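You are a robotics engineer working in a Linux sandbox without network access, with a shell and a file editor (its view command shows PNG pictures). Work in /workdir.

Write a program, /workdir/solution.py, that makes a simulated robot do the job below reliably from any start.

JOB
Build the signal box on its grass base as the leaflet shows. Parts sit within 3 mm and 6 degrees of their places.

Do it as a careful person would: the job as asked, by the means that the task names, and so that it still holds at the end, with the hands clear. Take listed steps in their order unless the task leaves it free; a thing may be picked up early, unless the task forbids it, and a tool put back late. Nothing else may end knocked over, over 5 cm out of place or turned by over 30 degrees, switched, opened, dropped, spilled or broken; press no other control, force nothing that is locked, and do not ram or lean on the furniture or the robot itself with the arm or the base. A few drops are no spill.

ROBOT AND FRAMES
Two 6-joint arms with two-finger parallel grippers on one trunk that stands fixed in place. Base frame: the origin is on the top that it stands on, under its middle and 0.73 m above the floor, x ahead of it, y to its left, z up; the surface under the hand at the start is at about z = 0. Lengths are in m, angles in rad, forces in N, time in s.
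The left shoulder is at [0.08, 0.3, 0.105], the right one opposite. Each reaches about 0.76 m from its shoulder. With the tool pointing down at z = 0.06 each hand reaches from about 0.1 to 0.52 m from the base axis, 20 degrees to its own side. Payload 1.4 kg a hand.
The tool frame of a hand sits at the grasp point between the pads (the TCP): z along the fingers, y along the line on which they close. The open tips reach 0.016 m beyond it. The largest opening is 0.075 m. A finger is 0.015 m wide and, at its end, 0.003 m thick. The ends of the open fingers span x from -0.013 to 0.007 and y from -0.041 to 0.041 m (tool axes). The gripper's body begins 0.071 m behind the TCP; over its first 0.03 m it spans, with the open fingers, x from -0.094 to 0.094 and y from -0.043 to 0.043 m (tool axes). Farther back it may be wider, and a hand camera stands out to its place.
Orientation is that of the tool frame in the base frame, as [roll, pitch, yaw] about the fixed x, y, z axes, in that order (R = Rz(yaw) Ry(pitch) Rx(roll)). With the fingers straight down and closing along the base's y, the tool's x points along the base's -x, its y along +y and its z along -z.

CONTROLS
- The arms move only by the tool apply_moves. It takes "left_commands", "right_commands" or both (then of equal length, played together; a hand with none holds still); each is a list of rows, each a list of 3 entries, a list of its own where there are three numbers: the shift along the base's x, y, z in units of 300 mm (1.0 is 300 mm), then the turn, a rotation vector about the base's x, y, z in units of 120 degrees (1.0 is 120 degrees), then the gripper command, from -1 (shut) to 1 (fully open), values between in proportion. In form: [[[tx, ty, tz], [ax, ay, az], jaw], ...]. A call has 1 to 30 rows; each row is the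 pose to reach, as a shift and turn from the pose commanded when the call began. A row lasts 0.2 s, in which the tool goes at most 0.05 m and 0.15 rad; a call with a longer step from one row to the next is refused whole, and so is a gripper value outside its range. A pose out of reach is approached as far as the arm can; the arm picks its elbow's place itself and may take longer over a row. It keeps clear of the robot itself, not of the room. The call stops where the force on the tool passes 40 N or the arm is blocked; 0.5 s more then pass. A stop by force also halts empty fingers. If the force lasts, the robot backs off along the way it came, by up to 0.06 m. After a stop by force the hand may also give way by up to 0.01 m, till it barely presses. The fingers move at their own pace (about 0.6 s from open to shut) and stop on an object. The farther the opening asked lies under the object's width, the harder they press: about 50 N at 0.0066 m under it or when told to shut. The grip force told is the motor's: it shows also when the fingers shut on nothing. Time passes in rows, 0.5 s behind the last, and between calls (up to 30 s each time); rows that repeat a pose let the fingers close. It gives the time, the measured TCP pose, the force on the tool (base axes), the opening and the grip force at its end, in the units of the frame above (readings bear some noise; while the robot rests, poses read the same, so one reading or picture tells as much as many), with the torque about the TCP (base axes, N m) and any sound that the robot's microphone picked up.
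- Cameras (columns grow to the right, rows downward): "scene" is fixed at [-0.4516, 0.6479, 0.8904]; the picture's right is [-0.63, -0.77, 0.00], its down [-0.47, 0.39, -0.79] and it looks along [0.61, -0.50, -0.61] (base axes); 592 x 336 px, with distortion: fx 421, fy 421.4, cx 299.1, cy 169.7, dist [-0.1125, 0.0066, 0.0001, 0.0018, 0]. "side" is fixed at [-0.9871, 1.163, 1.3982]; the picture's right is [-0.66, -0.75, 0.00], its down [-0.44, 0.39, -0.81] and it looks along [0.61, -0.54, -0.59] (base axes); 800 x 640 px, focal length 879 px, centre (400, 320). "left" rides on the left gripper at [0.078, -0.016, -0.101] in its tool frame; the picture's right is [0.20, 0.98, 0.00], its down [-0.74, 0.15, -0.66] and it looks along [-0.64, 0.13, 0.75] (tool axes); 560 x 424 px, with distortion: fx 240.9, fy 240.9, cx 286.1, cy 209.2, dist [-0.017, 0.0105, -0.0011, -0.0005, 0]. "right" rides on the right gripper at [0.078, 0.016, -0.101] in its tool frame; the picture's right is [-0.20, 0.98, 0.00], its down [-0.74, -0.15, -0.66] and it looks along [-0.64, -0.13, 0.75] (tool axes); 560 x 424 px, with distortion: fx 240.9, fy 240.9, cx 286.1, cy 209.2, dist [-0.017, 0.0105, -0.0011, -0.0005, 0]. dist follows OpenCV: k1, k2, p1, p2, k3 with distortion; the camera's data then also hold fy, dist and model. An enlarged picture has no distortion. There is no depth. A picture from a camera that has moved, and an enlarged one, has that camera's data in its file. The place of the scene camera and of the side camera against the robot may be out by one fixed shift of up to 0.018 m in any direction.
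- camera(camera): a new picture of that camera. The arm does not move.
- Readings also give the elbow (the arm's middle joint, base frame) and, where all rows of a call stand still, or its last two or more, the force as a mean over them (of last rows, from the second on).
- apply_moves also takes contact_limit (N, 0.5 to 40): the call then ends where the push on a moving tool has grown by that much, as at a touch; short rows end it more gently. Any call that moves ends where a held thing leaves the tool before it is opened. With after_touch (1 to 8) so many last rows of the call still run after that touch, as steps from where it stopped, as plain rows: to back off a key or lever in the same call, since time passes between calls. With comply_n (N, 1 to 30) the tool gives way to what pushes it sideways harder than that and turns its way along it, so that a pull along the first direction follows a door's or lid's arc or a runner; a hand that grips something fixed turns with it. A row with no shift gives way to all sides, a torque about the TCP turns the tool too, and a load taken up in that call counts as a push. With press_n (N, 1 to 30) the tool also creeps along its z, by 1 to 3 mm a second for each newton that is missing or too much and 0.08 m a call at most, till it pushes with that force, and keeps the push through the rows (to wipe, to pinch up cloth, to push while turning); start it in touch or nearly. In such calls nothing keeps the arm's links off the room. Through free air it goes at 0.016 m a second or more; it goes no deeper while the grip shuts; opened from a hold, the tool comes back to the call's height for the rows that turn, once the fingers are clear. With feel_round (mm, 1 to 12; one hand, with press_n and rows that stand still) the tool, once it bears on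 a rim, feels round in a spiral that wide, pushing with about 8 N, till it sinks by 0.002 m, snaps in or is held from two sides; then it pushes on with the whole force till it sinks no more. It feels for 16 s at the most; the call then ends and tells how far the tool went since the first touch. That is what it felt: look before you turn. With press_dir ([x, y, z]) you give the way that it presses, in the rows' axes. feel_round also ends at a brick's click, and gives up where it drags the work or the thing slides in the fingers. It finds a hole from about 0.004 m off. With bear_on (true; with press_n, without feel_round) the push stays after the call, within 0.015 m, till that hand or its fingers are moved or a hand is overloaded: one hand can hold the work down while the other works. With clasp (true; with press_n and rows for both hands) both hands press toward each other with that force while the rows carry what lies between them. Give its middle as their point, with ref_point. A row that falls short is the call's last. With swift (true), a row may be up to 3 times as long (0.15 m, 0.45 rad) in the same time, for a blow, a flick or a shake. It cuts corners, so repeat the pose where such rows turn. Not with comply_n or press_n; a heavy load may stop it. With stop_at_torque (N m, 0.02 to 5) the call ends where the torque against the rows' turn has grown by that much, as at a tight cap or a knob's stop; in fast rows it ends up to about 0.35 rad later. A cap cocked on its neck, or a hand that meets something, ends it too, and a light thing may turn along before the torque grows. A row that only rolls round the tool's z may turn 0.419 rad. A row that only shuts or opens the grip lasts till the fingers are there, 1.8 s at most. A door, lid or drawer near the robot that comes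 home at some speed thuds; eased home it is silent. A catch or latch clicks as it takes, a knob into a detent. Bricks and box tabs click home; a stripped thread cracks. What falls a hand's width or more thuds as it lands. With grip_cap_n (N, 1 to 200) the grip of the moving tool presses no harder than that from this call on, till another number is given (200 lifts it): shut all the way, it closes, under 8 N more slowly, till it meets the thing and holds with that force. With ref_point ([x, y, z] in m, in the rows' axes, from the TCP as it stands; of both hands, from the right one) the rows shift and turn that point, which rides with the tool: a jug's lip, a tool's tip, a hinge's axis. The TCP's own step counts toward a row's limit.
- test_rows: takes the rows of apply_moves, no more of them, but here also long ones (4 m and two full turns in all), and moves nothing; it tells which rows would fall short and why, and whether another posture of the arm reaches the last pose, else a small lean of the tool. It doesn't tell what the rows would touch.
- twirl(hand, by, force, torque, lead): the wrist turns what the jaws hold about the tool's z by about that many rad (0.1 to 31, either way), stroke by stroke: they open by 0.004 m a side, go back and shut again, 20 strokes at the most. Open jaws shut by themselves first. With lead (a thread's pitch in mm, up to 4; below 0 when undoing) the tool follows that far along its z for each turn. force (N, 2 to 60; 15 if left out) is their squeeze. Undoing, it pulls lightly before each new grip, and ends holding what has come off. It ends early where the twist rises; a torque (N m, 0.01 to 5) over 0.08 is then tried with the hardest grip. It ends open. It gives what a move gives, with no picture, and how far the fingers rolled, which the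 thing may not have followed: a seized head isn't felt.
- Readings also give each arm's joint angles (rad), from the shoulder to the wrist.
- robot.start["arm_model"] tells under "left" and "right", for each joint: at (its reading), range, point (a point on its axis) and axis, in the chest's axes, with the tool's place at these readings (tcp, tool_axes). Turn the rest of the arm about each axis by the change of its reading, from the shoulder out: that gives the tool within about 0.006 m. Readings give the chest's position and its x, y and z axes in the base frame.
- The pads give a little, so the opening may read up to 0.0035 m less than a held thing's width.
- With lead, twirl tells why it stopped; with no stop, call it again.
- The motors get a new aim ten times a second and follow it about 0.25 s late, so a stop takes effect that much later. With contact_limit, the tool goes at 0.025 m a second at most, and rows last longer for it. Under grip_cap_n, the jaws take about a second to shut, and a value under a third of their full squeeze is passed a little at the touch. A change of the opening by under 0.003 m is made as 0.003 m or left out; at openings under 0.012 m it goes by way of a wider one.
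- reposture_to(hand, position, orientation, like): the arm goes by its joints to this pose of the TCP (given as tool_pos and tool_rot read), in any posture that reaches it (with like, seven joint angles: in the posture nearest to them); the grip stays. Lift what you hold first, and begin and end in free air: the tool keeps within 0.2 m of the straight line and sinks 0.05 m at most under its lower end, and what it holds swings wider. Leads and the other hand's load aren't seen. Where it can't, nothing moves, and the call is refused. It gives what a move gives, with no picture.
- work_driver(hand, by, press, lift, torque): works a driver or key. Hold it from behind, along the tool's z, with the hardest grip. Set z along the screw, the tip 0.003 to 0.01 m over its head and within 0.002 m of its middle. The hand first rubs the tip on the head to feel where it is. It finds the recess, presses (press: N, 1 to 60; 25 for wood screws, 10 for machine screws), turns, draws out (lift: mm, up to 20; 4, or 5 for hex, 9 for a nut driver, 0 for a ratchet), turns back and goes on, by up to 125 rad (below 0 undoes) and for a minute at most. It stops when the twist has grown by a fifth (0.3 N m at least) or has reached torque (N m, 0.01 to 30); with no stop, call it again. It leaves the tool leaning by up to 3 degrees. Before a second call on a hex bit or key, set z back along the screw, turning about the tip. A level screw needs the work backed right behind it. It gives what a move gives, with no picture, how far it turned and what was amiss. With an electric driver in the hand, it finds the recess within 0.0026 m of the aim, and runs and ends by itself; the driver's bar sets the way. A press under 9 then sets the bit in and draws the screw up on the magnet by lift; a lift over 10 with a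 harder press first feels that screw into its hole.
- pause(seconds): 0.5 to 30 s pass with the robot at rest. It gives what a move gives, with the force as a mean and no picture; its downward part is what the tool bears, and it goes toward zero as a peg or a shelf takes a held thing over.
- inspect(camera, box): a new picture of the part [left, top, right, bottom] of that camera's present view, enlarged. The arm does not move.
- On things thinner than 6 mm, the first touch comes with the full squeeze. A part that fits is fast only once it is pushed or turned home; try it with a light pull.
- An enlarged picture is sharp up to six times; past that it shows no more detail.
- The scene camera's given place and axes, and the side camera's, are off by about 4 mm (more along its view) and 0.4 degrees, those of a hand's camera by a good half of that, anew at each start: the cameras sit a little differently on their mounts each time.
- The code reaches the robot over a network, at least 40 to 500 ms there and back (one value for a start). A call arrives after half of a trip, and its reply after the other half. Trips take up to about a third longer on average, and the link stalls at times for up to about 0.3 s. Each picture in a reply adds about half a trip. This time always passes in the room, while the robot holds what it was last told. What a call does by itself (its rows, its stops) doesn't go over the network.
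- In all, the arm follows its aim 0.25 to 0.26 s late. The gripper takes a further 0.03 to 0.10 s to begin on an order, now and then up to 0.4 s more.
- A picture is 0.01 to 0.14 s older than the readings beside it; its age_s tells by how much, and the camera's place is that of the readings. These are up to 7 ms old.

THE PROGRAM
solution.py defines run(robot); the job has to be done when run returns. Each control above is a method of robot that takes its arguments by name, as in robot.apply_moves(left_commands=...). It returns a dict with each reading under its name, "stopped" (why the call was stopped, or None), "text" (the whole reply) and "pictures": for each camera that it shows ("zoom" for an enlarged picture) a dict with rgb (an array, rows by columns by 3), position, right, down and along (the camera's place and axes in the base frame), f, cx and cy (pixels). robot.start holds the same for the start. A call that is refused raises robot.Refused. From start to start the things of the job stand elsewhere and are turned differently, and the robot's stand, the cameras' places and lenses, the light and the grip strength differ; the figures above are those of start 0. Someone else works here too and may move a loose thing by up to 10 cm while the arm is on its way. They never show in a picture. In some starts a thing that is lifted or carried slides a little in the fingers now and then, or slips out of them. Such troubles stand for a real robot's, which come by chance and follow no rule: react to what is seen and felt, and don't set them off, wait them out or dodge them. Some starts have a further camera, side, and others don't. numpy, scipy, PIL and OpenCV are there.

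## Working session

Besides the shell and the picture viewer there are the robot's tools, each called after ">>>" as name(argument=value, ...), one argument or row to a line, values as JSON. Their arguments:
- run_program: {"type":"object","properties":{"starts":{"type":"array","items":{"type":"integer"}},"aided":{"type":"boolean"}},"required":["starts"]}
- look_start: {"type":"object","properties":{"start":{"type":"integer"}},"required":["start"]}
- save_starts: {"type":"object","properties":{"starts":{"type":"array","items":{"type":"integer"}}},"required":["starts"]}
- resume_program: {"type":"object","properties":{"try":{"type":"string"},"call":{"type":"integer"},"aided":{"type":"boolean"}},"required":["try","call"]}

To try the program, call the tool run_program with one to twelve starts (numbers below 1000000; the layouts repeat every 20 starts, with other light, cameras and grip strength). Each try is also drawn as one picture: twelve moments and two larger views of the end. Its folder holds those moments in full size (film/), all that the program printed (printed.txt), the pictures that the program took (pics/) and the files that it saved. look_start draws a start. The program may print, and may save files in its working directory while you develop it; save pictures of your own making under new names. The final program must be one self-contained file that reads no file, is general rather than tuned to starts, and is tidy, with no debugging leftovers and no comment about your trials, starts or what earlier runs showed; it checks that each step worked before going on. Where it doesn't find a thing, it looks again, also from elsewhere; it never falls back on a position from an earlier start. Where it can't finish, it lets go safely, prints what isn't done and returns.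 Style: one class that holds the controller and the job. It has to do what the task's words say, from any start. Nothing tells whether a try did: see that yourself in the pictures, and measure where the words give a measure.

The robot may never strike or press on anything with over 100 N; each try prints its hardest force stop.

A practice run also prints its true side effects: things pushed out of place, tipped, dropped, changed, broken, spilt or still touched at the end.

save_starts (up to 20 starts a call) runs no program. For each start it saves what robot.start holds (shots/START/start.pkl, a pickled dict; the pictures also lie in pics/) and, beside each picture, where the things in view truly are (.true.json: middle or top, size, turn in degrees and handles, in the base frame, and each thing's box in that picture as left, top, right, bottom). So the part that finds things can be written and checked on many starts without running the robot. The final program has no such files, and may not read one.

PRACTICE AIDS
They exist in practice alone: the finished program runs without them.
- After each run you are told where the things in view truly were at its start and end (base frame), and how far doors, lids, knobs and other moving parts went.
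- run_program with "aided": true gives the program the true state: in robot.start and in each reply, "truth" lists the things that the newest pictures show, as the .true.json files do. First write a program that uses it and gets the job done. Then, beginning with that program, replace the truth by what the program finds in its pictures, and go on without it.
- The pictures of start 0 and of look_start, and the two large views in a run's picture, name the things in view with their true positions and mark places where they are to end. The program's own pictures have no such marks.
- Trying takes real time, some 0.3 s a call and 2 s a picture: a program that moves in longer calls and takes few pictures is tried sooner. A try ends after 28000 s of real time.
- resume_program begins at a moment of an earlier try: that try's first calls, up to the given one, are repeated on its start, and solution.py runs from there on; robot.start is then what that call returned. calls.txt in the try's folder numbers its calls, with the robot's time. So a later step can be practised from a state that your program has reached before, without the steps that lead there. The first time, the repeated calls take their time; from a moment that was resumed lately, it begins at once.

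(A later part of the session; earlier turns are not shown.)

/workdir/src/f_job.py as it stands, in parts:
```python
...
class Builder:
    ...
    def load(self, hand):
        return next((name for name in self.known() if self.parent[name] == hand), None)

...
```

```bash
cd /workdir && sed -n 461,930p src/f_job.py
```

```text
        count = 6000
        turns = Rotation.from_euler("ZYZ", self.rng.uniform((0, 105, 0), (360, 175, 360), (count, 3)), degrees=True)
        cameras = (pose(self.rng.choice(points, count), turns.as_rotvec())
                   @ pose(np.outer(self.rng.uniform(near, far, count), (0, 0, -1)), self.rng.uniform((-0.45, -0.35, 0), (-0.25, 0.35, 0), (count, 3))))
        q = self.solve(hand, cameras @ inv(self.pose[EYE[hand]]))
        good = np.flatnonzero(leeway(q) > 0.08)[:400]
        return q[good], cameras[good]

    def scout(self, hand, middle, half):
        """Takes pictures that show as much of an area as can be from a new side, and keeps them for searching."""
        points = middle[:2] + self.rng.uniform(-1, 1, (200, 2)) * half
        points = np.c_[np.clip(points, (0.06, self.sides[0] - 0.1), (FRONT, self.sides[1])), np.full(200, 0.02)]
        q, cameras = self.vantages(hand, points, 0.2, 0.38)
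        shown, sights = coverage(cameras, points)
        shown *= nearness(self.things["feet"], points + np.array([-0.02, 0.03, 0.07, 0.12])[:, None, None, None] * sights).min(0) > 0
        novelty = np.ones(shown.shape)
        for view in self.views:
            shown_before, sights_before = coverage(view.told, points)
            novelty *= np.sqrt(1 - shown_before * np.maximum(0.4, 1 - norm(sights - sights_before)) + 1e-3)
        merit = (shown * novelty).sum(1) * (self.room(hand, q) > 0.025)
        if merit.any():
            self.travel(hand, q[merit.argmax()])
            windows = [self.window(hand, points)] if max(half) < 0.05 else [(0, 0, 300, 225), (260, 0, 560, 225)]
            self.views += [self.snap(hand, window) for window in windows]

    def reach(self, hand, *targets, pace=0.01, **options):
        """Goes straight through true tool poses."""
        stops = [self.where(hand), *targets]
        path = self.solve(hand, np.concatenate([a @ nudge(np.linspace(0, 1, 8)[:, None] * twist_of(inv(a) @ b)) for a, b in zip(stops, stops[1:])]))
        if leeway(path[-1]) < -0.02:
            raise RuntimeError(f"a pose is out of the {hand} arm's reach")
        return self.follow(hand, path, pace, **options)

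    def stray(self, hand, target):
        """How far the fingertips, or the corners of what they hold, are to the side of where a tool pose has them."""
        load = self.load(hand)
        points = carry(self.pose[load], self.things[load].box) if load else np.array([(0, y, 0.016) for y in both(0.02)])
        misses = carry(self.where(hand), points) - carry(target, points)
        return norm(misses * (1, 1, 0.25)).max()

    def settle(self, hand, target, tolerance):
        """Comes down to a true tool pose, again if it is missed: the joints' friction then acts alike each time."""
        for attempt in range(4):
            self.reach(hand, raised(target, self.ceiling(hand, target, 0.012)), target, pace=0.004)
            if self.stray(hand, target) < tolerance * (1 + attempt / 3):
                return

    def ceiling(self, hand, tool, height):
        """How much of a height the tool can rise from a pose."""
        heights = np.linspace(0, height, 11)
        return heights[np.cumprod(leeway(self.solve(hand, raised(tool, heights))) > 0).sum() - 1] if leeway(self.solve(hand, tool)) > 0 else 0

    def rise(self, hand, height):
        self.reach(hand, raised(self.where(hand), self.ceiling(hand, self.where(hand), height)), pace=0.007)

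    def park(self, hand, coming=()):
        """Draws an arm back, out of the other's way, also at joint readings that this is about to have."""
        side, other = np.sign(SHOULDER[hand][1, 3]), OTHER[hand]
        rests = np.array([(swing * side, *bends, 1.3, 0, 0) for bends in ((-0.45, 1.6), (-0.7, 1.5)) for swing in (0.1, -0.1, 0.5, 0.9)])
        room = self.room(hand, rests, others=self.arm_balls(other, np.array([self.q[other], *coming])).reshape(-1, 4))
        rest = rests[np.argmax(np.minimum(room, 0.025))]
        if np.abs(self.q[hand] - rest).max() > 0.1:
            self.travel(hand, rest)

    def set_jaw(self, hand, opening):
        self.jaw[hand] = float(np.clip(opening, 0, WIDEST))
        self.play(hand, [self.read(hand)] * 3)

    # ---- planning

    def seats(self, name):
        thing = self.things[name]
        return self.where(thing.on) @ thing.place @ thing.twins

    def drift(self, name, T):
        """How far a part at a pose is to the side of its place on the base."""
        place, middle = np.eye(4), np.r_[self.kit[name].middle, 1]
        while name != "base":
            place, name = self.kit[name].place @ place, self.kit[name].on
        return ((T - self.where("base") @ place) @ middle)[:3] * (1, 1, 0)

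    def aim(self, name, plan):
        """Where a plan puts its part down; in a seat, the play is used to make up for the drift of the parts below."""
        if plan.spot is not None:
            return plan.spot
        seat = self.seats(name)[plan.goal]
        return pose(-0.5 * MM * np.tanh(self.drift(name, seat) / MM)) @ seat

    def spots(self, name):
        """Free places on the table or on a board at which a part can be set down to be taken anew."""
        thing, count = self.things[name], 1500
        rests = np.array([raised(rest, -carry(rest, thing.solid.probes)[:, 2].min()) for rest in thing.rests[:1 + (name in ("butt", "stove", "chimney"))]])
        poses = level_poses(self.rng.uniform((0.15, -0.4, 0, -np.pi), (0.47, 0.4, 0, np.pi), (count, 4))) @ self.rng.choice(rests, count)
        poses = poses @ self.rng.choice(thing.twins, count)
        on = {board: (np.abs(carry(inv(self.where(board)) @ poses, thing.box)[..., :2]) < self.things[board].half[:2] - 0.015).all((1, 2))
              for board in ("wall board", "roof board")}
        poses = raised(poses, 8 * MM * (on["wall board"] | on["roof board"]))
        free = np.ones(count, bool)
        for other in set(self.known()) - {name}:
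            free &= gap(thing.solid, raised(poses, 0.015 * on.get(other, 0)), self.things[other].solid, self.where(other)) > 0.012
        return poses[free][:120]

    def strain(self, hand, tools, lift):
        """A quick cost of tool poses that are reached from above: their lean, and the joints' nearness to their limits."""
        flat = tools.reshape(-1, 4, 4)
        cost = np.full(len(flat), np.inf)
        i = np.flatnonzero(flat[:, 2, 2] < 0.02)
        slack = np.minimum(leeway(self.solve(hand, flat[i])), leeway(self.solve(hand, raised(flat[i], lift))))
        i, slack = i[slack > 0.03], slack[slack > 0.03]
        above = (flat[i, 2, :3] @ gripper(hand, 30).probes.T).min(1) + flat[i, 2, 3] > 1.5 * MM
        cost[i] = np.where(above, (np.arccos(-flat[i, 2, 2].clip(-1)) / 0.6) ** 2 + (np.maximum(0.25 - slack, 0) / 0.15) ** 2, np.inf)
        return cost.reshape(tools.shape[:-2])

    def tightness(self, hand, tool, width, gaps, lift, without):
        """The cost of too little room at a tool pose and above it, and the opening that leaves the most."""
        q, options = self.solve(hand, raised(tool, np.array([0, 0.25, 0.5, 1]) * lift)), []
        least = -2 * MM if self.load(hand) else max(0.8 - 0.5 * self.setbacks, -1) * MM
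        for extra in gaps:
            room = self.room(hand, q, width + extra, MAST, without).min()
            cost = sum((max(0, 4 * MM - clearance) / (2 * MM)) ** 2 for clearance in (room, extra / 2))
            options.append((cost if room > least else np.inf, width + extra))
            if not least - (extra - gaps[-1]) / 2 < room < 4 * MM:
                break
        return min(options)

    def headroom(self, name, T):
        """How far a part is lifted from a pose, or starts above it."""
        near_seat = apart(self.things[name], T, self.seats(name)).min() < 0.06
        return 0.02 + self.things[name].entry if near_seat else 0.04

    def transfer(self, name, source, goals, extra=0):
        """The best hand, grasp and goal for one move of a part; with no source, it is held already."""
        if source is None:
            hands, tools, widths, costs = [self.parent[name]], inv(self.pose[name])[None], [self.width[self.parent[name]]], np.zeros(1)
        else:
            hands, (tools, widths, costs) = HANDS, self.grasps(name)
            costs = costs + self.rng.exponential(0.4 * self.setbacks + 1e-3, len(costs))
        lift, options = self.headroom(name, goals[0]), []
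        for hand in hands:
            picks = costs if source is None else costs + self.strain(hand, source @ tools, self.headroom(name, source))
            usable = np.flatnonzero(picks < np.inf)
            totals = picks[usable, None] + self.strain(hand, goals @ tools[usable, None], lift) + extra
            for g, row in zip(usable, totals):
                options += [(row[goal], hand, g, goal) for goal in np.argsort(row)[:4 if source is not None else 40] if row[goal] < np.inf]
        best, at_source = SimpleNamespace(cost=np.inf), {}
        for cost, hand, g, goal in sorted(options)[:2500]:
            if cost > best.cost - 0.2:
                break
            if (hand, g) not in at_source:
                at_source[hand, g] = (0, None) if source is None else self.tightness(
                    hand, source @ tools[g], widths[g], STRADDLE, self.headroom(name, source), None)
            picking, straddle = at_source[hand, g]
            if cost + picking < best.cost:
                putting, release = self.tightness(hand, goals[goal] @ tools[g], widths[g], RELEASE, lift, name)
                if cost + picking + putting < best.cost:
                    best = SimpleNamespace(cost=cost + picking + putting, hand=hand, grasp=tools[g], width=widths[g],
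                                           straddle=straddle, release=release, goal=goal, spot=None, meeting=None)
        return best

    def plan(self, name):
        """The next move on the best way to a part's seat: straight there, to a spot where it is taken anew, or to the other hand."""
        best = self.route(name, 1)
        if best.cost > 30:
            best = min(best, self.passing(name), key=lambda option: option.cost)
        if best.cost == np.inf:
            best = self.route(name, 2)
        if best.cost == np.inf:
            raise RuntimeError(f"no way to take the {name} to its place")
        return best

    def route(self, name, stops):
        """The first move of the best way to a part's seat with no more than so many stops."""
        source = None if self.parent[name] in HANDS else self.where(name)
        best = self.transfer(name, source, self.seats(name))
        if not stops or best.cost < (15 if source is None else 9) or name.endswith("wall"):
            return best
        spots, (tools, _, costs) = self.spots(name), self.grasps(name)
        onward = np.full(len(spots), np.inf)
        for hand in HANDS:
            seating = costs + self.strain(hand, self.seats(name) @ tools[:, None], self.headroom(name, self.seats(name)[0])).min(1)
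            usable = np.argsort(seating + 6 * spots[:, 2, :3] @ tools[:, :3, 2].T)[:, :300]
            onward = np.minimum(onward, (seating[usable] + self.strain(hand, spots[:, None] @ tools[usable], 0.04)).min(1))
        lying = np.abs(spots[:, 2, 2]) < 0.5
        for attempt in range(6 // stops):
            first = self.transfer(name, source, spots, np.where(lying * (attempt % 2), np.inf, onward))
            if first.cost < best.cost:
                first.spot = spots[first.goal]
                first.cost += self.imagine(name, first.spot, stops - 1) - onward[first.goal] + 2
                onward[first.goal] = np.inf
                best = min(best, first, key=lambda option: option.cost)
        return best

    def imagine(self, name, T, stops):
        """What it would cost to seat a part if it stood at another pose."""
        now = self.pose[name], self.parent[name]
        self.pose[name], self.parent[name] = T, None
        cost = self.route(name, stops).cost
        self.pose[name], self.parent[name] = now
        return cost

    def choices(self, name, hand, poses, gaps, without):
        """A mixed choice of the grasps in which a hand can have a part at one of some poses."""
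        (tools, widths, costs), lift, found = self.grasps(name), self.headroom(name, poses[0]), []
        strains = self.strain(hand, poses @ tools[:, None], lift)
        goals = (strains + self.rng.exponential(5, strains.shape)).argmin(1)
        costs = costs + strains[np.arange(len(goals)), goals]
        for g in np.argsort(costs + self.rng.exponential(8, len(costs)))[:min(80, np.isfinite(costs).sum())]:
            tight, opening = self.tightness(hand, poses[goals[g]] @ tools[g], widths[g], gaps, lift, without)
            found.append(SimpleNamespace(cost=costs[g] + tight, hand=hand, grasp=tools[g], width=widths[g], straddle=opening, meeting=None))
        return found

    def passing(self, name):
        """The next move of the best way to a part's seat on which one hand passes it to the other."""
        holder, pairs = self.parent[name], []
        for giver in [holder] if holder in HANDS else HANDS:
            firsts = ([SimpleNamespace(cost=0, hand=giver, grasp=inv(self.pose[name]), width=self.width[giver])] if holder in HANDS
                      else self.choices(name, giver, self.where(name)[None], STRADDLE, None))
            seconds = self.choices(name, OTHER[giver], self.seats(name), RELEASE, name)
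            pairs += [(first, second) for first in firsts for second in seconds if first.cost + second.cost < np.inf]
        for first, second in sorted(pairs, key=lambda pair: pair[0].cost + pair[1].cost):
            shapes = [gripper(grip.hand, round((grip.width + STRADDLE[0]) / MM), 4 * MM) for grip in (first, second)]
            if (gap(shapes[0], first.grasp @ WITHDRAWAL, shapes[1], second.grasp).min() > (3 if holder in HANDS else 6) * MM
                    < gap(shapes[1], second.grasp @ WITHDRAWAL, shapes[0], first.grasp).min()):
                second.meeting = self.meeting(first, second)
                if second.meeting is not None:
                    plan = second if holder in HANDS else first
                    plan.cost = first.cost + second.cost + 15
                    return plan
        return SimpleNamespace(cost=np.inf)

    def meeting(self, *grips):
        """A pose in free air at which both hands can hold a part in their grasps, if there is one."""
        poses = pose(self.rng.uniform((0.22, -0.2, 0.15), (0.45, 0.2, 0.3), (3000, 3)), Rotation.random(3000, self.rng).as_rotvec())
        q = {grip.hand: self.solve(grip.hand, poses[:, None] @ grip.grasp @ WITHDRAWAL[[0, -1]]) for grip in grips}
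        ease = np.minimum(*(leeway(q[hand]).min(1) for hand in HANDS))
        for i in np.argsort(-ease)[:min(12, (ease > 0.1).sum())]:
            if all(self.room(hand, q[hand][i], others=self.arm_balls(OTHER[hand], q[OTHER[hand]][i, 0])[:14]).min() > 0.01 for hand in HANDS):
                return poses[i]
        return None

    def station(self, hand, name, goal):
        """Takes the other hand's camera to where it best sees the held part go in."""
        watcher, thing = OTHER[hand], self.things[name]
        tools = raised(goal @ inv(self.pose[name]), np.array([0, thing.entry, self.headroom(name, goal)]))
        worker = self.arm_balls(hand, np.r_[self.solve(hand, tools), [self.q[hand]]])
        points = carry(raised(goal, np.array([0, thing.entry])), self.rng.choice(thing.edge.points, 40)).reshape(-1, 3)
        q, cameras = self.vantages(watcher, points, 0.16, 0.45)
        free = np.flatnonzero(self.room(watcher, q, others=worker.reshape(-1, 4)) > 0.03)[:60]
        scene = [(self.things[n].solid, self.where(n)) for n in self.known() if n != name] + [(gripper(hand, round(self.width[hand] / MM)), tools[1])]
        own = (tools[1] @ self.pose[EYE[hand]])[:3, 3] - points.mean(0)
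        merits = []
        for camera in cameras[free]:
            seen, sight = carry(inv(camera), points), camera[:3, 3] - points.mean(0)
            depth = cast([(shape, inv(camera) @ T) for shape, T in scene], seen[:, :2] / seen[:, 2:])[0]
            shown = (depth > seen[:, 2] - 2 * MM) & (coverage(camera, points)[0] > 0) & ~blocked(carry(inv(camera), worker[1, :14, :3]), worker[1, :14, 3], seen[:, :2] / seen[:, 2:])
            merits.append(shown.mean() * (0.3 + norm(np.cross(own, sight)) / norm(own) / norm(sight)) / norm(sight) ** 0.5)
        if merits:
            self.travel(watcher, q[free[np.argmax(merits)]])

    # ---- handling

    def surroundings(self, name, poses, margin):
        thing = self.things[name]
        return carry(np.array(poses), thing.box + np.sign(thing.box - thing.middle) * margin).reshape(-1, 3)

    def check(self, hand, name, needed=True):
        """Measures a part in an enlarged picture, and gives it up as lost if it isn't there."""
        misses = self.misses[name]
        shown = name in self.observe(hand, self.surroundings(name, [self.where(name)], 0.008))
        if self.misses[name] > misses or misses and needed and not shown:
            raise RuntimeError(f"the {name} is not where it was")

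    def approach(self, hand, tool, lift, name):
        """Goes to well above a tool pose and makes sure that a part there, and the loose ones round it, haven't been moved."""
        self.travel(hand, self.solve(hand, raised(tool, self.ceiling(hand, tool, max(lift, 0.07)))))
        self.observe(hand)
        self.check(hand, name)
        for other in self.known():
            if self.misses.get(other) and self.parent[other] is None:
                self.check(hand, other, needed=False)

    def holds(self, hand):
        return max(self.width[hand] - 4 * MM, 0.5 * MM) < self.reading[hand + "_opening"] < self.width[hand] + 2 * MM

    def grip(self, name, plan):
        """Shuts the fingers on a part, if they have come to where they can take it."""
        self.width[plan.hand] = plan.width
        if self.stray(plan.hand, self.where(name) @ plan.grasp) > 5 * MM:
            raise RuntimeError(f"the fingers can't get to the {name}")
        self.set_jaw(plan.hand, 0)
        if not self.holds(plan.hand):
            raise RuntimeError(f"the fingers missed the {name}")
        self.attach(name, plan.hand)
        self.loosen(name, about(inv(self.pose[name]), spread(1, 1.5)))

    def pick(self, name, plan):
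        hand, lift = plan.hand, self.headroom(name, self.where(name))
        flat = np.ptp(carry(self.where(name), self.things[name].box)[:, 2]) < 9 * MM

        def tool(height=0):
            return raised(self.where(name) @ plan.grasp, height)

        self.park(OTHER[hand], [self.solve(hand, tool())])
        self.jaw[hand] = min(WIDEST, plan.width + 0.04)
        self.approach(hand, tool(), lift, name)
        self.jaw[hand] = plan.straddle
        self.settle(hand, tool(0.6 * lift), 1.2 * MM)
        self.check(hand, name)
        for height in (5 * MM, -3 * MM * flat):
            if self.reach(hand, tool(height), pace=0.005, contact_limit=8) and self.where(hand)[2, 3] > tool(2 * MM)[2, 3]:
                raise RuntimeError(f"the fingers met something on their way down to the {name}")
        self.grip(name, plan)
        self.rise(hand, lift)

    def hand_over(self, name, plan):
        taker, giver = plan.hand, OTHER[plan.hand]
        offering = self.solve(giver, plan.meeting @ inv(self.pose[name]))
        self.park(taker, [offering])
        self.travel(giver, offering)
        self.jaw[taker] = min(WIDEST, plan.width + STRADDLE[0])
        self.travel(taker, self.solve(taker, self.where(name) @ plan.grasp @ WITHDRAWAL[-1]))
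        self.loosen(name, 0.04 * self.doubt(name))
        for way in WITHDRAWAL[[2, 1, 0]]:
            self.watch(giver, name, self.where(name))
            if self.reach(taker, self.where(name) @ plan.grasp @ way, pace=0.005, contact_limit=10):
                raise RuntimeError(f"the fingers met something on their way to the {name}")
        self.grip(name, plan)
        self.set_jaw(giver, self.width[giver] + STRADDLE[0])
        self.reach(giver, self.where(giver) @ WITHDRAWAL[-1], pace=0.007)

    def watch(self, hand, name, goal):
        """Measures the held part and what is round its goal, with both hands' cameras."""
        points = self.surroundings(name, [self.where(name), goal], 0.015)
        shown = [self.observe(eye, points) for eye in (OTHER[hand], hand)]
        if self.misses["base"] and "base" not in map(self.parent.get, sum(shown, [])):
            raise RuntimeError("the base is not where it was")
        return shown

    def above(self, name, goal):
        """How high the highest corner of a part is above where it should be."""
        corners = self.things[name].box
        return (carry(self.where(name), corners) - carry(goal, corners))[:, 2].max()

    def lower(self, hand, name, goal, force):
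        """Lets the held part straight down till it bears on something."""
        while (height := self.above(name, goal)) > -2 * MM:
            if self.reach(hand, raised(goal, max(height - 0.015, -3 * MM)) @ inv(self.pose[name]), pace=0.002, contact_limit=force) or height < 0.012:
                return

    def feel(self, hand):
        """Feels round for the hole with a held part that bears on its rim."""
        self.play(hand, [self.read(hand)] * 2, press_n=5, press_dir=[0, 0, -1], feel_round=3)

    def put(self, name, plan):
        hand, thing = plan.hand, self.things[name]
        entry = thing.entry if plan.spot is None else 0

        def goal(height=0):
            return raised(self.aim(name, plan), height)

        self.park(OTHER[hand], [self.solve(hand, goal() @ inv(self.pose[name]))])
        self.loosen(name, 0.04 * self.doubt(name))
        self.approach(hand, goal() @ inv(self.pose[name]), self.headroom(name, goal()), "base")
        self.station(hand, name, goal())
        self.watch(hand, name, goal())
        for attempt in range(6):
            inside = self.above(name, goal()) < entry - 8 * MM
            if not inside:
                self.settle(hand, goal(entry + 4 * MM) @ inv(self.pose[name]), MM)
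                self.watch(hand, name, goal())
                if self.stray(hand, goal(entry + 4 * MM) @ inv(self.pose[name])) > (0.7 * MM if entry else 2 * MM):
                    self.settle(hand, goal(entry + 4 * MM) @ inv(self.pose[name]), 0.6 * MM)
            self.lower(hand, name, goal(), 10 if inside else 5)
            if entry and self.above(name, goal()) > max(entry - 3 * MM, 2.5 * MM):
                self.feel(hand)
                self.lower(hand, name, goal(), 5)
            self.watch(hand, name, goal())
            centred = not entry or attempt > 2 or norm(self.drift(name, self.where(name))) < 1.7 * MM
            if centred and self.above(name, goal()) < (2.2 * MM if entry else 4.5 * MM):
                break
        else:
            raise RuntimeError(f"the {name} doesn't go in")
        self.set_jaw(hand, plan.release)
        self.attach(name, "base" if plan.spot is None else None)
        self.loosen(name, about(pose(thing.middle), spread(0.7, 1)))
        self.rise(hand, self.headroom(name, goal()))
        self.watch(hand, name, goal())

    def seated(self, name):
        if name not in self.known() or self.parent[name] in HANDS:
            return False
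        miss = [twist_of(inv(seat) @ self.where(name)) for seat in self.seats(name)]
        return any(norm(m[:3]) < 2.5 * MM and norm(m[3:5 if self.things[name].round else 6]) < 4.5 * DEG for m in miss)

    def advance(self, name):
        """Takes the next step toward seating a part: finding what is missing comes first."""
        astray = [n for n in self.kit if n in self.lost or self.setbacks and self.misses[n] and self.parent[n] is None]
        if self.lost & set(BOARDS):
            self.survey()
        elif astray:
            self.refind(astray[0])
        elif self.parent[name] not in HANDS:
            self.pick(name, self.plan(name))
        else:
            plan = self.plan(name)
            (self.put if plan.meeting is None else self.hand_over)(name, plan)

    def recover(self):
        """Gets the hands clear after a setback."""
        for hand in HANDS:
            name = self.load(hand)
            if name and not self.holds(hand):
                self.attach(name, None)
                self.misses[name] = 1
            if not self.load(hand) and self.jaw[hand] == 0:
                self.set_jaw(hand, self.reading[hand + "_opening"] + RELEASE[0])
            if self.where(hand)[2, 3] < 0.15:
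                self.rise(hand, 0.06)

    def fit(self, name):
        """Seats a part, and recovers from each setback on the way."""
        trouble, self.setbacks = None, 0
        for _ in range(40):
            try:
                if trouble:
                    self.recover()
                elif self.seated(name):
                    return
                else:
                    self.advance(name)
                trouble = None
            except (RuntimeError, self.robot.Refused) as setback:
                trouble = setback
                self.setbacks += 1
                if self.setbacks > 8:
                    raise
        raise RuntimeError(f"the {name} doesn't stay in its place")

    def let_go(self, hand):
        """Sets down what a hand still holds: on a free spot if there is a way, else gently where it is."""
        with suppress(RuntimeError, self.robot.Refused):
            spots = self.spots(name := self.load(hand))
            plan = self.transfer(name, None, spots)
            if plan.cost < np.inf:
                plan.spot = spots[plan.goal]
                self.put(name, plan)
        if name := self.load(hand):
            with suppress(RuntimeError, self.robot.Refused):
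                self.reach(hand, raised(self.where(hand), -self.where(hand)[2, 3]), pace=0.005, contact_limit=5)
            self.attach(name, None)
            self.set_jaw(hand, self.width[hand] + RELEASE[0])
            self.rise(hand, 0.06)

    def build(self):
        undone = list(self.kit)[1:]
        try:
            while undone:
                self.fit(undone[0])
                undone.pop(0)
        except (RuntimeError, self.robot.Refused) as trouble:
            print(f"Not done ({trouble}). Not in place: {', '.join(undone)}.")
        for hand in HANDS:
            with suppress(RuntimeError, self.robot.Refused):
                if self.load(hand):
                    self.let_go(hand)
                self.park(hand)
```

```bash
cd /workdir && cat dev/rec.py dev/devtail.py dev/opts.py; echo ------; cat dev/t46.py; echo -----; cat dev/t41.py; echo ----; cat dev/t19.py; echo ----; cat dev/fake.py; echo; cat dev/ed.py
```

```text
import pickle, time, traceback
np.set_printoptions(precision=2, suppress=True, linewidth=200)
class Rec:
    offset=0
    def __init__(s, robot):
        s.r, s.start, s.Refused, s.log, s.truth = robot, robot.start, robot.Refused, [], {t['name']: t for t in robot.start.get('truth', [])}
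    def __getattr__(s, name):
        def call(**k):
            r = getattr(s.r, name)(**k)
            s.truth.update({t['name']: t for t in r.get('truth', [])})
            s.log.append((name, k, r)); return r
        return call
    def save(s):
        pickle.dump(dict(start=s.start, log=s.log), open('rec.pkl', 'wb'))

NAMES={'signal box base':'base','brick staircase':'stairs','window wall':'window wall','long plain wall':'long wall','door wall':'door wall','short plain wall':'short wall','cabin floor':'floor','lever frame':'levers','iron stove':'stove','glazed cabin':'cabin','slate roof':'roof','brick chimney':'chimney','water butt':'butt'}
def true_of(t):
    T=pose(turn=(0,0,t['yaw']*DEG))@pose(turn=(t['tilt']*DEG,0,0)); T[:3,3]=np.array(t['centre'])-T[:3,2]*t['size'][2]/2; return T
RESUME_FILE=RESUME and '/workdir/runs/%s/ck%d.pkl'%RESUME
class Dev(Builder):
    def __init__(s,r):
        s.out=open('log.txt','w',buffering=1); s.troubles=[]; s.depth=0; s.meas=[]; 
        if RESUME:
            ck=pickle.load(open(RESUME_FILE,'rb')); r.truth=ck.pop('truth'); now=r.start; r.start=dict(now,pictures=ck['lens']); r.offset=RESUME[1]
        super().__init__(r)
        if RESUME: s.__dict__.update(ck); s.take(now)
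    def say(s,*a): print('%d'%(len(s.robot.log)+s.robot.offset),' '.join(' '.join(map(str,a)).split()).replace('[ ','[').replace(' ]',']'),file=s.out)
    def truth(s): return {NAMES[n]:t for n,t in s.robot.truth.items() if n in NAMES}
    def measure(s,view,name):
        r=super().measure(view,name)
        if r is not None: s.meas.append(name.split()[0]+('' if r else '(MISS)'))
        return r
    def observe(s,hand,points=None):
        s.meas=[]; r=super().observe(hand,points); 
        if VERBOSE>1 or 'MISS' in ''.join(s.meas): s.say('obs',hand[0],'wide' if points is None else 'zoom',' '.join(s.meas))
        return r
    def search(s,name,views,fallen):
        l,T=super().search(name,views,fallen); t=s.truth().get(name); e=None
        if t and T is not None:
            p=360/len(s.kit[name].twins[:24] if s.kit[name].round else s.kit[name].twins[:2] if 'wall' in name else s.kit[name].twins)
            e=np.r_[(T[:3,3]+T[:3,2]*t['size'][2]/2-t['centre'])*1000,(np.degrees(np.arctan2(T[1,0],T[0,0]))-t['yaw']+p/2)%p-p/2,np.degrees(np.arccos(np.clip(T[2,2],-1,1)))-t['tilt']]
        s.say('search',name,round(l,2),None if e is None else e.round())
        return l,T
    def tell_ends(s,name):
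        L=s.likeness; out=[]
        def l(*a): r=L(*a); out.append(round(r[0],3)); return r
        s.likeness=l; super().tell_ends(name); del s.likeness; s.say('ends',out)
    def study(s,middle,half):
        s.say('study',np.round(middle,2),half); super().study(middle,half)
    def find_panel(s,name,near):
        super().find_panel(name,near); t=s.robot.truth.get('signal box '+name); T=s.where(name)@at(96*(name=='leaflet'))
        if t: s.say('panel',name,((T[:2,3]-t['centre'][:2])*1000).round(),round(np.degrees(twist_of(T)[5])-t['yaw']-90))
    KEEP='pose parent cov errors q jaw width lost misses setbacks ground front sides mount lens reading'.split()
    def advance(s,name):
        pickle.dump(dict({k:getattr(s,k) for k in s.KEEP},truth=s.robot.truth),open('ck%d.pkl'%(len(s.robot.log)+s.robot.offset),'wb')); return super().advance(name)
    def feel(s,hand):
        a=s.where(hand); super().feel(hand); s.say('FEEL',(s.where(hand)-a)[:3,3]*1000,s.reading['stopped'],s.reading['text'][:250] if VERBOSE else '')
    def plan(s,name):
        t=time.process_time(); p=super().plan(name); G=s.where(name)@p.grasp
        s.say('plan',name,p.hand,'cost %.1f'%p.cost,'pass' if not hasattr(p,'spot') else 'spot' if p.spot is not None else 'seat',(p.grasp[:3,3]*1000).round(),'dir',p.grasp[:3,2],'w',p.width,'%.1fs'%(time.process_time()-t)); return p
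    def reach(s,hand,*targets,**k):
        r=super().reach(hand,*targets,**k); target=targets[-1]; d=(s.where(hand)-target)[:3,3]*1000
        if VERBOSE and len(targets)==1: s.say('reach z %.1f'%(target[2,3]*1000),d.round(1),'F',np.array(s.reading[hand+'_ft_force']),'op %.1f'%(s.reading[hand+'_opening']*1000),(s.reading['stopped'] or '')[:40])
        return r
    def settle(s,hand,target,tol):
        n=len(s.robot.log); super().settle(hand,target,tol)
        if VERBOSE: s.say('settle',len(s.robot.log)-n,'%.1f'%(s.stray(hand,target)*1000))
    def watch(s,hand,name,goal):
        r=super().watch(hand,name,goal); s.seen=' '.join(''.join(c for c,n in (('P',name),('b','base'),('o',s.kit[name].on)) if n in x) or '-' for x in r); s.rel(name); return r
    def rel(s,name):
        th=s.kit[name]; m=min((twist_of(inv(x)@s.where(name)) for x in s.seats(name)),key=lambda m:norm(m[3:])); tr=s.truth(); x=''
        if name in tr and 'base' in tr:
            a=(inv(true_of(tr['base']))@np.r_[tr[name]['centre'],1])[:3]*1000; b=(inv(s.where('base'))@s.where(name)@[0,0,tr[name]['size'][2]/2,1])[:3]*1000; x='err %s tilt %s'%((b-a).round(1),tr[name]['tilt'])
        s.say('  rel',s.seen,(m[:3]*1000).round(1),np.degrees(m[3:]).round(1),x)
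    def verdict(s):
        tr=s.truth(); B=inv(true_of(tr['base'])); out=[]
        for name in list(s.kit)[1:]:
            P=np.eye(4); n=name
            while n!='base': P,n=s.kit[n].place@P,s.kit[n].on
            t=tr[name]; d=norm((B@np.r_[t['centre'],1]-P@[0,0,t['size'][2]/2,1])[:3])*1000; p=360/(2 if 'wall' in name else len(s.kit[name].twins))
            y=0 if s.kit[name].round else abs((t['yaw']-tr['base']['yaw']-np.degrees(twist_of(P)[5])+p/2)%p-p/2)
            out.append((round(float(d),1),round(y),t['tilt'],name))
        bad=[o for o in out if o[0]>3 or o[1]>4 or o[2]>4]
        return 'BAD %d %s'%(len(bad),bad[:2]) if bad else 'OK %s'%(max(out),)
def traced(n):
    f=getattr(Dev,n)
    def g(s,*a,**k):
        s.say('>',n,*[x if isinstance(x,str) else '' for x in a]); s.depth+=1
        try: return f(s,*a,**k)
        except (RuntimeError,s.robot.Refused) as e:
            if not getattr(e,'told',0): e.told=1; s.say('!!',e); s.troubles.append(str(e)[:60])
            raise
        finally: s.depth-=1
    setattr(Dev,n,g)
for n in TRACE: traced(n)
def run(robot):
    r=Rec(robot); b=Dev(r); t=time.process_time()
    try: main(b)
    except Exception: print('\n'.join(l[:150] for l in traceback.format_exc().split('\n')[-9:] if '~' not in l and '^' not in l))
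    try: r.camera(camera='scene'); v=b.verdict()
    except Exception as e: v=repr(e)
    print('cpu %d'%(time.process_time()-t),v,b.troubles[:6]); b.say('END',v)
    r.save()
CHEAT=False; VERBOSE=True; RESUME=('020_start41',281); TRACE=()
def rows_to(b,hand,qs):
    start=b.read(hand); P=SHOULDER[hand]@links(qs)[:,-1]
    return [[((T[:3,3]-start[:3,3])/.3).tolist(),(twist_of(T@inv(start))[3:]/(120*DEG)).tolist(),2*.021/.075-1] for T in P]
def main(b):
    h='left'; b.park('right'); b.jaw[h]=.021
    b.travel(h,np.array([0.9,0.4,1.6,1.5,0,0])); rng=np.random.default_rng(1); out=[]; G=gripper(h,21)
    while len(out)<1200:
        p=np.array([.105,.356,rng.uniform(.005,.03)]) if len(out)%2 else np.r_[np.array([.06,.3])+rng.uniform(.06,.13)*np.array([np.cos(a:=rng.uniform(-1.5,1.5)),np.sin(a)]),rng.uniform(.003,.06)]
        R=Rotation.from_euler('ZYZ',rng.uniform((0,95,0),(360,180,360)),degrees=True)
        T=pose(p,R.as_rotvec())@at(z=-16); q=b.solve(h,T)
        if leeway(q)<.02 or carry(T,G.probes)[:,2].min()<0: continue
        if gap(G,T[None],b.things['feet'].solid,np.eye(4))[0]<-.012: continue
        rep=b.robot.test_rows(left_commands=rows_to(b,h,np.linspace(b.q[h],q,7)[1:])); out.append((q,T,rep['text']))
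    pickle.dump(out,open('self.pkl','wb'))
------
exec(open('t45.py').read().split('def terms')[0])
fing=body([piece([(x, s * (half + y), z) for x, z, thickness in a + b for y in (0, thickness)], "robot") for s in (1, -1) for a, b in zip(FINGER, FINGER[1:])],8*MM)
bod=body([box((-97, 12), both(58), (-117, -60), "robot")],20*MM)
WF=(carry(T,fing.probes)*1000-(60,300,0)).astype('f4'); WB=(carry(T,bod.probes)*1000-(60,300,0)).astype('f4')
def bx(W,x): 
    d=np.stack([np.abs(W[...,0])-x[0],np.abs(W[...,1])-x[1],W[...,2]-x[2]],-1); return (norm(np.maximum(d,0))+np.minimum(d.max(-1),0)).min(1)
def terms(x):
    cam=x[:3][None]*MM; p1=carry(R1,cam)[:,0]*1000; p2=carry(R2,cam)[:,0]*1000
    arm=norm(p2-np.c_[0*p2[:,:2],p2[:,2].clip(x[3],260)])-x[4]
    return np.array([arm,bx(WF,x[5:8]),bx(WB,x[5:8])-x[8],bx(carry(T,cam)*1000-(60,300,0),x[5:8])-x[9]])
def loss(x):
    m=terms(x).min(0); return np.logaddexp(0,-np.where(ok,1,-1)*m/2).mean()
r=differential_evolution(loss,[(60,100),(-40,0),(-130,-80),(-30,80),(40,80),(20,50),(80,130),(40,100),(-25,25),(10,60)],seed=0,maxiter=50,popsize=8,tol=1e-4,polish=False)
t=terms(r.x); m=t.min(0); print(r.x.round(1),r.fun,((m>0)!=ok).sum(),np.bincount(t.argmin(0)[~ok]))
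for lo in range(-12,20,3): k=(m>=lo)&(m<lo+3); print(lo,k.sum(),'%.2f'%ok[k].mean(),end=' | ')
tip=carry(T,np.array([[0,0,.016]]))[:,0]*1000
print('\nfails with margin')
for i in [i for i in np.argsort(-m) if not ok[i]][:8]: print(t[:,i].round(),tip[i].round(),T[i,:3,2],q[i])
print('ok without')
for i in [i for i in np.argsort(m) if ok[i]][:8]: print(t[:,i].round(),tip[i].round(),T[i,:3,2],q[i])
-----
from ck import *
from collections import Counter
b,tr=restore('020_start41',int(sys.argv[1])); name='stove'; T=b.where(name); print(T[:3,3])
tools,widths,costs=b.grasps(name)
for h in HANDS:
    for lift in (.04,.02,0):
        s=b.strain(h,T@tools,lift); print(h,lift,np.isfinite(s).sum(),len(s))
    s=b.strain(h,T@tools,.04); res=[]
    b.reading[h+'_opening']=.021
    for g in np.flatnonzero(np.isfinite(s)):
        q=b.solve(h,raised(T@tools[g],np.array([0,.01,.02,.04]))); r=b.room(h,q,.021,MAST); res.append((r.min(),r.argmin(),g,q[r.argmin()]))
    res.sort(key=lambda x:-x[0])
    for r,k,g,q in res[:10]: print('%.1f'%(r*1000),k,'cost %.1f'%(s[g]+costs[g]),(T@tools[g])[:3,2],q,why(b,h,q))
----
from fake import *
def world(n):
    tr={}; leaf=None
    for f in glob.glob(f'/workdir/shots/{n}/pics/*.true.json'):
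        j=json.load(open(f))
        for t in (j if isinstance(j,list) else j['things']):
            if t['name'] in NAMES: tr[NAMES[t['name']]]=t
            if 'leaflet' in t['name']: leaf=t
    b=Builder(Fake(pickle.load(open(f'/workdir/shots/{n}/start.pkl','rb'))))
    for k,t in tr.items():
        if 'board' in k: b.assume({'wboard':'wall board','rboard':'roof board'}[k],true_of(t),0)
        else: b.assume(k,true_of(t),0)
    if leaf: b.assume('leaflet',at(*np.array(leaf['centre'][:2])*1000,0,leaf['yaw']+90)@at(-96),0)
    b.ground=0; b.front=BACK_WALL; b.sides=b.where("wall board")[1,3]+np.array(BENCH)
    return b
if __name__=='__main__':
  for n in map(int,sys.argv[1:]):
    b=world(n); out=[]; t0=time.time()
    for name in list(b.kit)[1:]:
        if name not in b.lost:
            try: p=b.plan(name); out.append('%s%s%.0f'%(p.hand[0],'H' if not hasattr(p,'spot') else '' if p.spot is None else 'S',p.cost))
            except RuntimeError as e: out.append('XX')
        else: out.append('?')
        b.assume(name,b.seats(name)[0],0)
    print('%2d'%n,' '.join('%5s'%o for o in out),'%.0fs'%(time.time()-t0),flush=True)
----
from lib import *
class Fake:
    """kinematic stand-in without pictures"""
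    class Refused(Exception): pass
    def __init__(s,start): s.start=start; s.T={h:toolof(start,h) for h in HANDS}; s.n=0
    def apply_moves(s,**k):
        r={'stopped':None,'time':0}
        for h in HANDS:
            rows=k.get(h+'_commands')
            if rows:
                P=np.array([[0,0,0]]+[x[0] for x in rows])*.3; R=Rotation.from_rotvec(np.array([[0,0,0]]+[x[1] for x in rows])*120*DEG)
                assert norm(np.diff(P,axis=0)).max()<.05 and (R[1:]*R[:-1].inv()).magnitude().max()<.15
                s.T[h][:3,3]+=P[-1]; s.T[h][:3,:3]=R[-1].as_matrix()@s.T[h][:3,:3]; s.n+=len(rows); r[h+'_opening']=(rows[-1][2]+1)/2*.075
            r[h+'_tool_pos']=s.T[h][:3,3].copy(); r[h+'_tool_rot']=Rotation.from_matrix(s.T[h][:3,:3]).as_euler('xyz')
        return r
    def camera(s,camera):
        p=dict(s.start['pictures'][camera]); C=s.T[camera]@inv(toolof(s.start,camera))@frame(p['position'],p['right'],p['down'],p['along'])
        p.update(position=C[:3,3],right=C[:3,0],down=C[:3,1],along=C[:3,2]); print(camera,s.T[camera][:3,3],C[:3,3],s.n); return {'pictures':{camera:p}}
if __name__=='__main__':
  for n in(0,1):
    t=time.time(); f=Fake(pickle.load(open(f'/workdir/shots/{n}/start.pkl','rb'))); b=Builder(f); print(time.time()-t); b.survey(); print(time.time()-t,f.T['left'][:3,3])

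def sub(p,pairs):
    p='/workdir/'+p; s=open(p).read()
    for a,b in pairs:
        assert s.count(a)==1,(p,a,s.count(a))
        s=s.replace(a,b)
    open(p,'w').write(s)
def between(p,a,b,new):
    p='/workdir/'+p; s=open(p).read(); assert s.count(a)==1,(a,s.count(a)); i=s.index(a); j=s.index(b,i) if b else len(s)
    open(p,'w').write(s[:i]+new+s[j:])
```

```bash
cd /workdir/dev && cat t45.py | head -30; python3 - <<'E'
import pickle,re
from collections import Counter
d=pickle.load(open('/workdir/runs/022_start41/self.pkl','rb'))
c=Counter(re.sub(r'[-\d.]+','#',t)[:260] for q,T,t in d)
for k,v in c.most_common(8): print(v,k)
E
cat ck.py; ls ../shots | head -30; ls ../runs | tail -20
```

```text
from lib import *
q,ok=pickle.load(open('/tmp/selfdata.pkl','rb')); F=SHOULDER['left']@links(q); T=F[:,-1]; sp=balls(F); G=gripper('left',21); feet=make_furniture()['feet']
from scipy.optimize import differential_evolution
def P(pieces): return body(pieces,4*MM)
half=10.5
fing=P([piece([(x, s * (half + y), z) for x, z, thickness in a + b for y in (0, thickness)], "robot") for s in (1, -1) for a, b in zip(FINGER, FINGER[1:])])
bod=P([box((-97, 12), both(58), (-117, -60), "robot"),box((-78, -10), both(34), (-205, -117), "robot")])
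f=gap(G,T,feet.solid,np.eye(4))*1000; c=(norm(carry(T,CAMERA_BODY['left'])-sp[:,2:6,:3]).min(1)-.064)*1000; s=(ball_gap(sp[:,14:17],sp[:,2:6])+.01)*1000
m=np.min([f,c,s],0)
for lo in range(-12,40,4): k=(m>=lo)&(m<lo+4); print(lo,k.sum(),'%.2f'%ok[k].mean(),end=' | ')
print()
# parametric: balls on the gripper against column, shoulder motor, upper arm, plate hull
W=np.concatenate([carry(T,fing.probes),carry(T,bod.probes)],1); L1=carry(inv(F[:,0]),W); L2=carry(inv(F[:,1]),W); R1=inv(F[:,0])@T; R2=inv(F[:,1])@T
ff=gap(fing,T,feet.solid,np.eye(4))*1000; fb=gap(bod,T,feet.solid,np.eye(4))*1000
def terms(x):
    cam=x[:3][None]*MM; p1=carry(R1,cam)[:,0]*1000; p2=carry(R2,cam)[:,0]*1000
    arm=norm(p2-np.c_[0*p2[:,:2],p2[:,2].clip(x[3],260)])-x[4]
    col=norm(p1-np.c_[0*p1[:,:2]+(x[9],0),p1[:,2].clip(-100,x[5])])-x[6]
    return np.array([arm,col,ff-x[7],fb-x[8]])
def loss(x):
    m=terms(x).min(0); return np.logaddexp(0,-np.where(ok,1,-1)*m/2).mean()
r=differential_evolution(loss,[(50,120),(-50,10),(-150,-70),(-30,80),(40,100),(-40,60),(40,110),(-15,25),(-15,35),(-10,30)],seed=0,maxiter=150,popsize=12,tol=1e-4)
t=terms(r.x); m=t.min(0); print(r.x.round(1),r.fun,((m>0)!=ok).sum(),np.bincount(t.argmin(0)[~ok]))
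for lo in range(-12,20,3): k=(m>=lo)&(m<lo+3); print(lo,k.sum(),'%.2f'%ok[k].mean(),end=' | ')
404 left hand would fall short: row # (row #: the arm would meet the robot's body; short by # m and # rad; no clear posture reaches the last pose from here)
326 every row is in reach
225 left hand would fall short: row #, # (row #: the arm would meet the robot's body; short by # m and # rad; no clear posture reaches the last pose from here)
149 left hand would fall short: row # (row #: the arm would meet the robot's body; short by # m and # rad; no clear posture reaches the last pose from here; it does with the tool turned by [#, #, #] rad about the base axes)
57 left hand would fall short: row #, # (row #: the arm would meet the robot's body; short by # m and # rad; no clear posture reaches the last pose from here; it does with the tool turned by [#, #, #] rad about the base axes)
31 left hand would fall short: row #, #, # (row #: the arm would meet the robot's body; short by # m and # rad; no clear posture reaches the last pose from here)
4 left hand would fall short: row #, #, # (row #: the arm would meet the robot's body; short by # m and # rad; no clear posture reaches the last pose from here; it does with the tool turned by [#, #, #] rad about the base axes)
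3 left hand would fall short: row # (row #: the arm would meet the robot's body; short by # m and # rad; another posture of the arm reaches the last pose)
from fake import *
def restore(run,call):
    d=glob.glob(f'/workdir/runs/{run}*')[0]; ck=pickle.load(open(f'{d}/ck{call}.pkl','rb')); tr=ck.pop('truth')
    f=Fake(dict(ck['reading'],pictures=ck['lens'])); b=Builder(f); b.__dict__.update(ck); b.setbacks=0
    return b,{NAMES[n]:t for n,t in tr.items() if n in NAMES}
def why(b,hand,q):
    fr=true_links(hand,q[None],b.errors[hand]); sp=balls(fr); T=fr[:,-1]; G=gripper(hand,round(b.reading[hand+'_opening']/MM)); o={}
    o['other']=ball_gap(sp[:,2:],b.arm_balls(OTHER[hand],b.q[OTHER[hand]]))[0]-.01; o['mast']=ball_gap(sp[:,2:],MAST)[0]-.01; o['self']=ball_gap(sp[:,14:17],sp[:,2:6])[0]+.01; o['cam']=norm(carry(T,CAMERA_BODY[hand])-sp[:,2:6,:3]).min()-.064; o['out']=outreach(q)-.04
    for nm,(P,r) in (('arm',(sp[0,4:14,:3],sp[0,4:14,3])),('grip',(carry(T[0],G.probes),0))):
        x,y,z=P.T
        for k,v in (('ground',z-b.ground),('front',.9*(np.minimum(b.front+.4*z,BACK_WALL)-x)),('right',y-b.sides[0]),('left',b.sides[1]-y)): o[nm+k]=(v-r).min()
    for n in b.known():
        if n!=b.load(hand):
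            o[n]=min(gap(G,T,b.things[n].solid,b.where(n))[0],(nearness(b.things[n].solid,carry(inv(b.where(n)),sp[0,4:14,:3]))-sp[0,4:14,3]).min())
            if b.load(hand): o[n]=min(o[n],gap(b.things[b.load(hand)].solid,T@b.pose[b.load(hand)],b.things[n].solid,b.where(n))[0])
    return ' '.join('%s:%.0f'%(k,o[k]*1000) for k in sorted(o,key=o.get)[:3])
0
1
10
11
12
13
14
15
16
17
18
19
2
3
4
5
6
7
8
9
017_start23
018_start41
018_start44
018_start45
018_start46
018_start47
018_start49
018_start50
018_start51
018_start53
018_start54
018_start55
018_start57
019_start41
020_start41
020_start46
020_start47
020_start72
021_start41
022_start41
```

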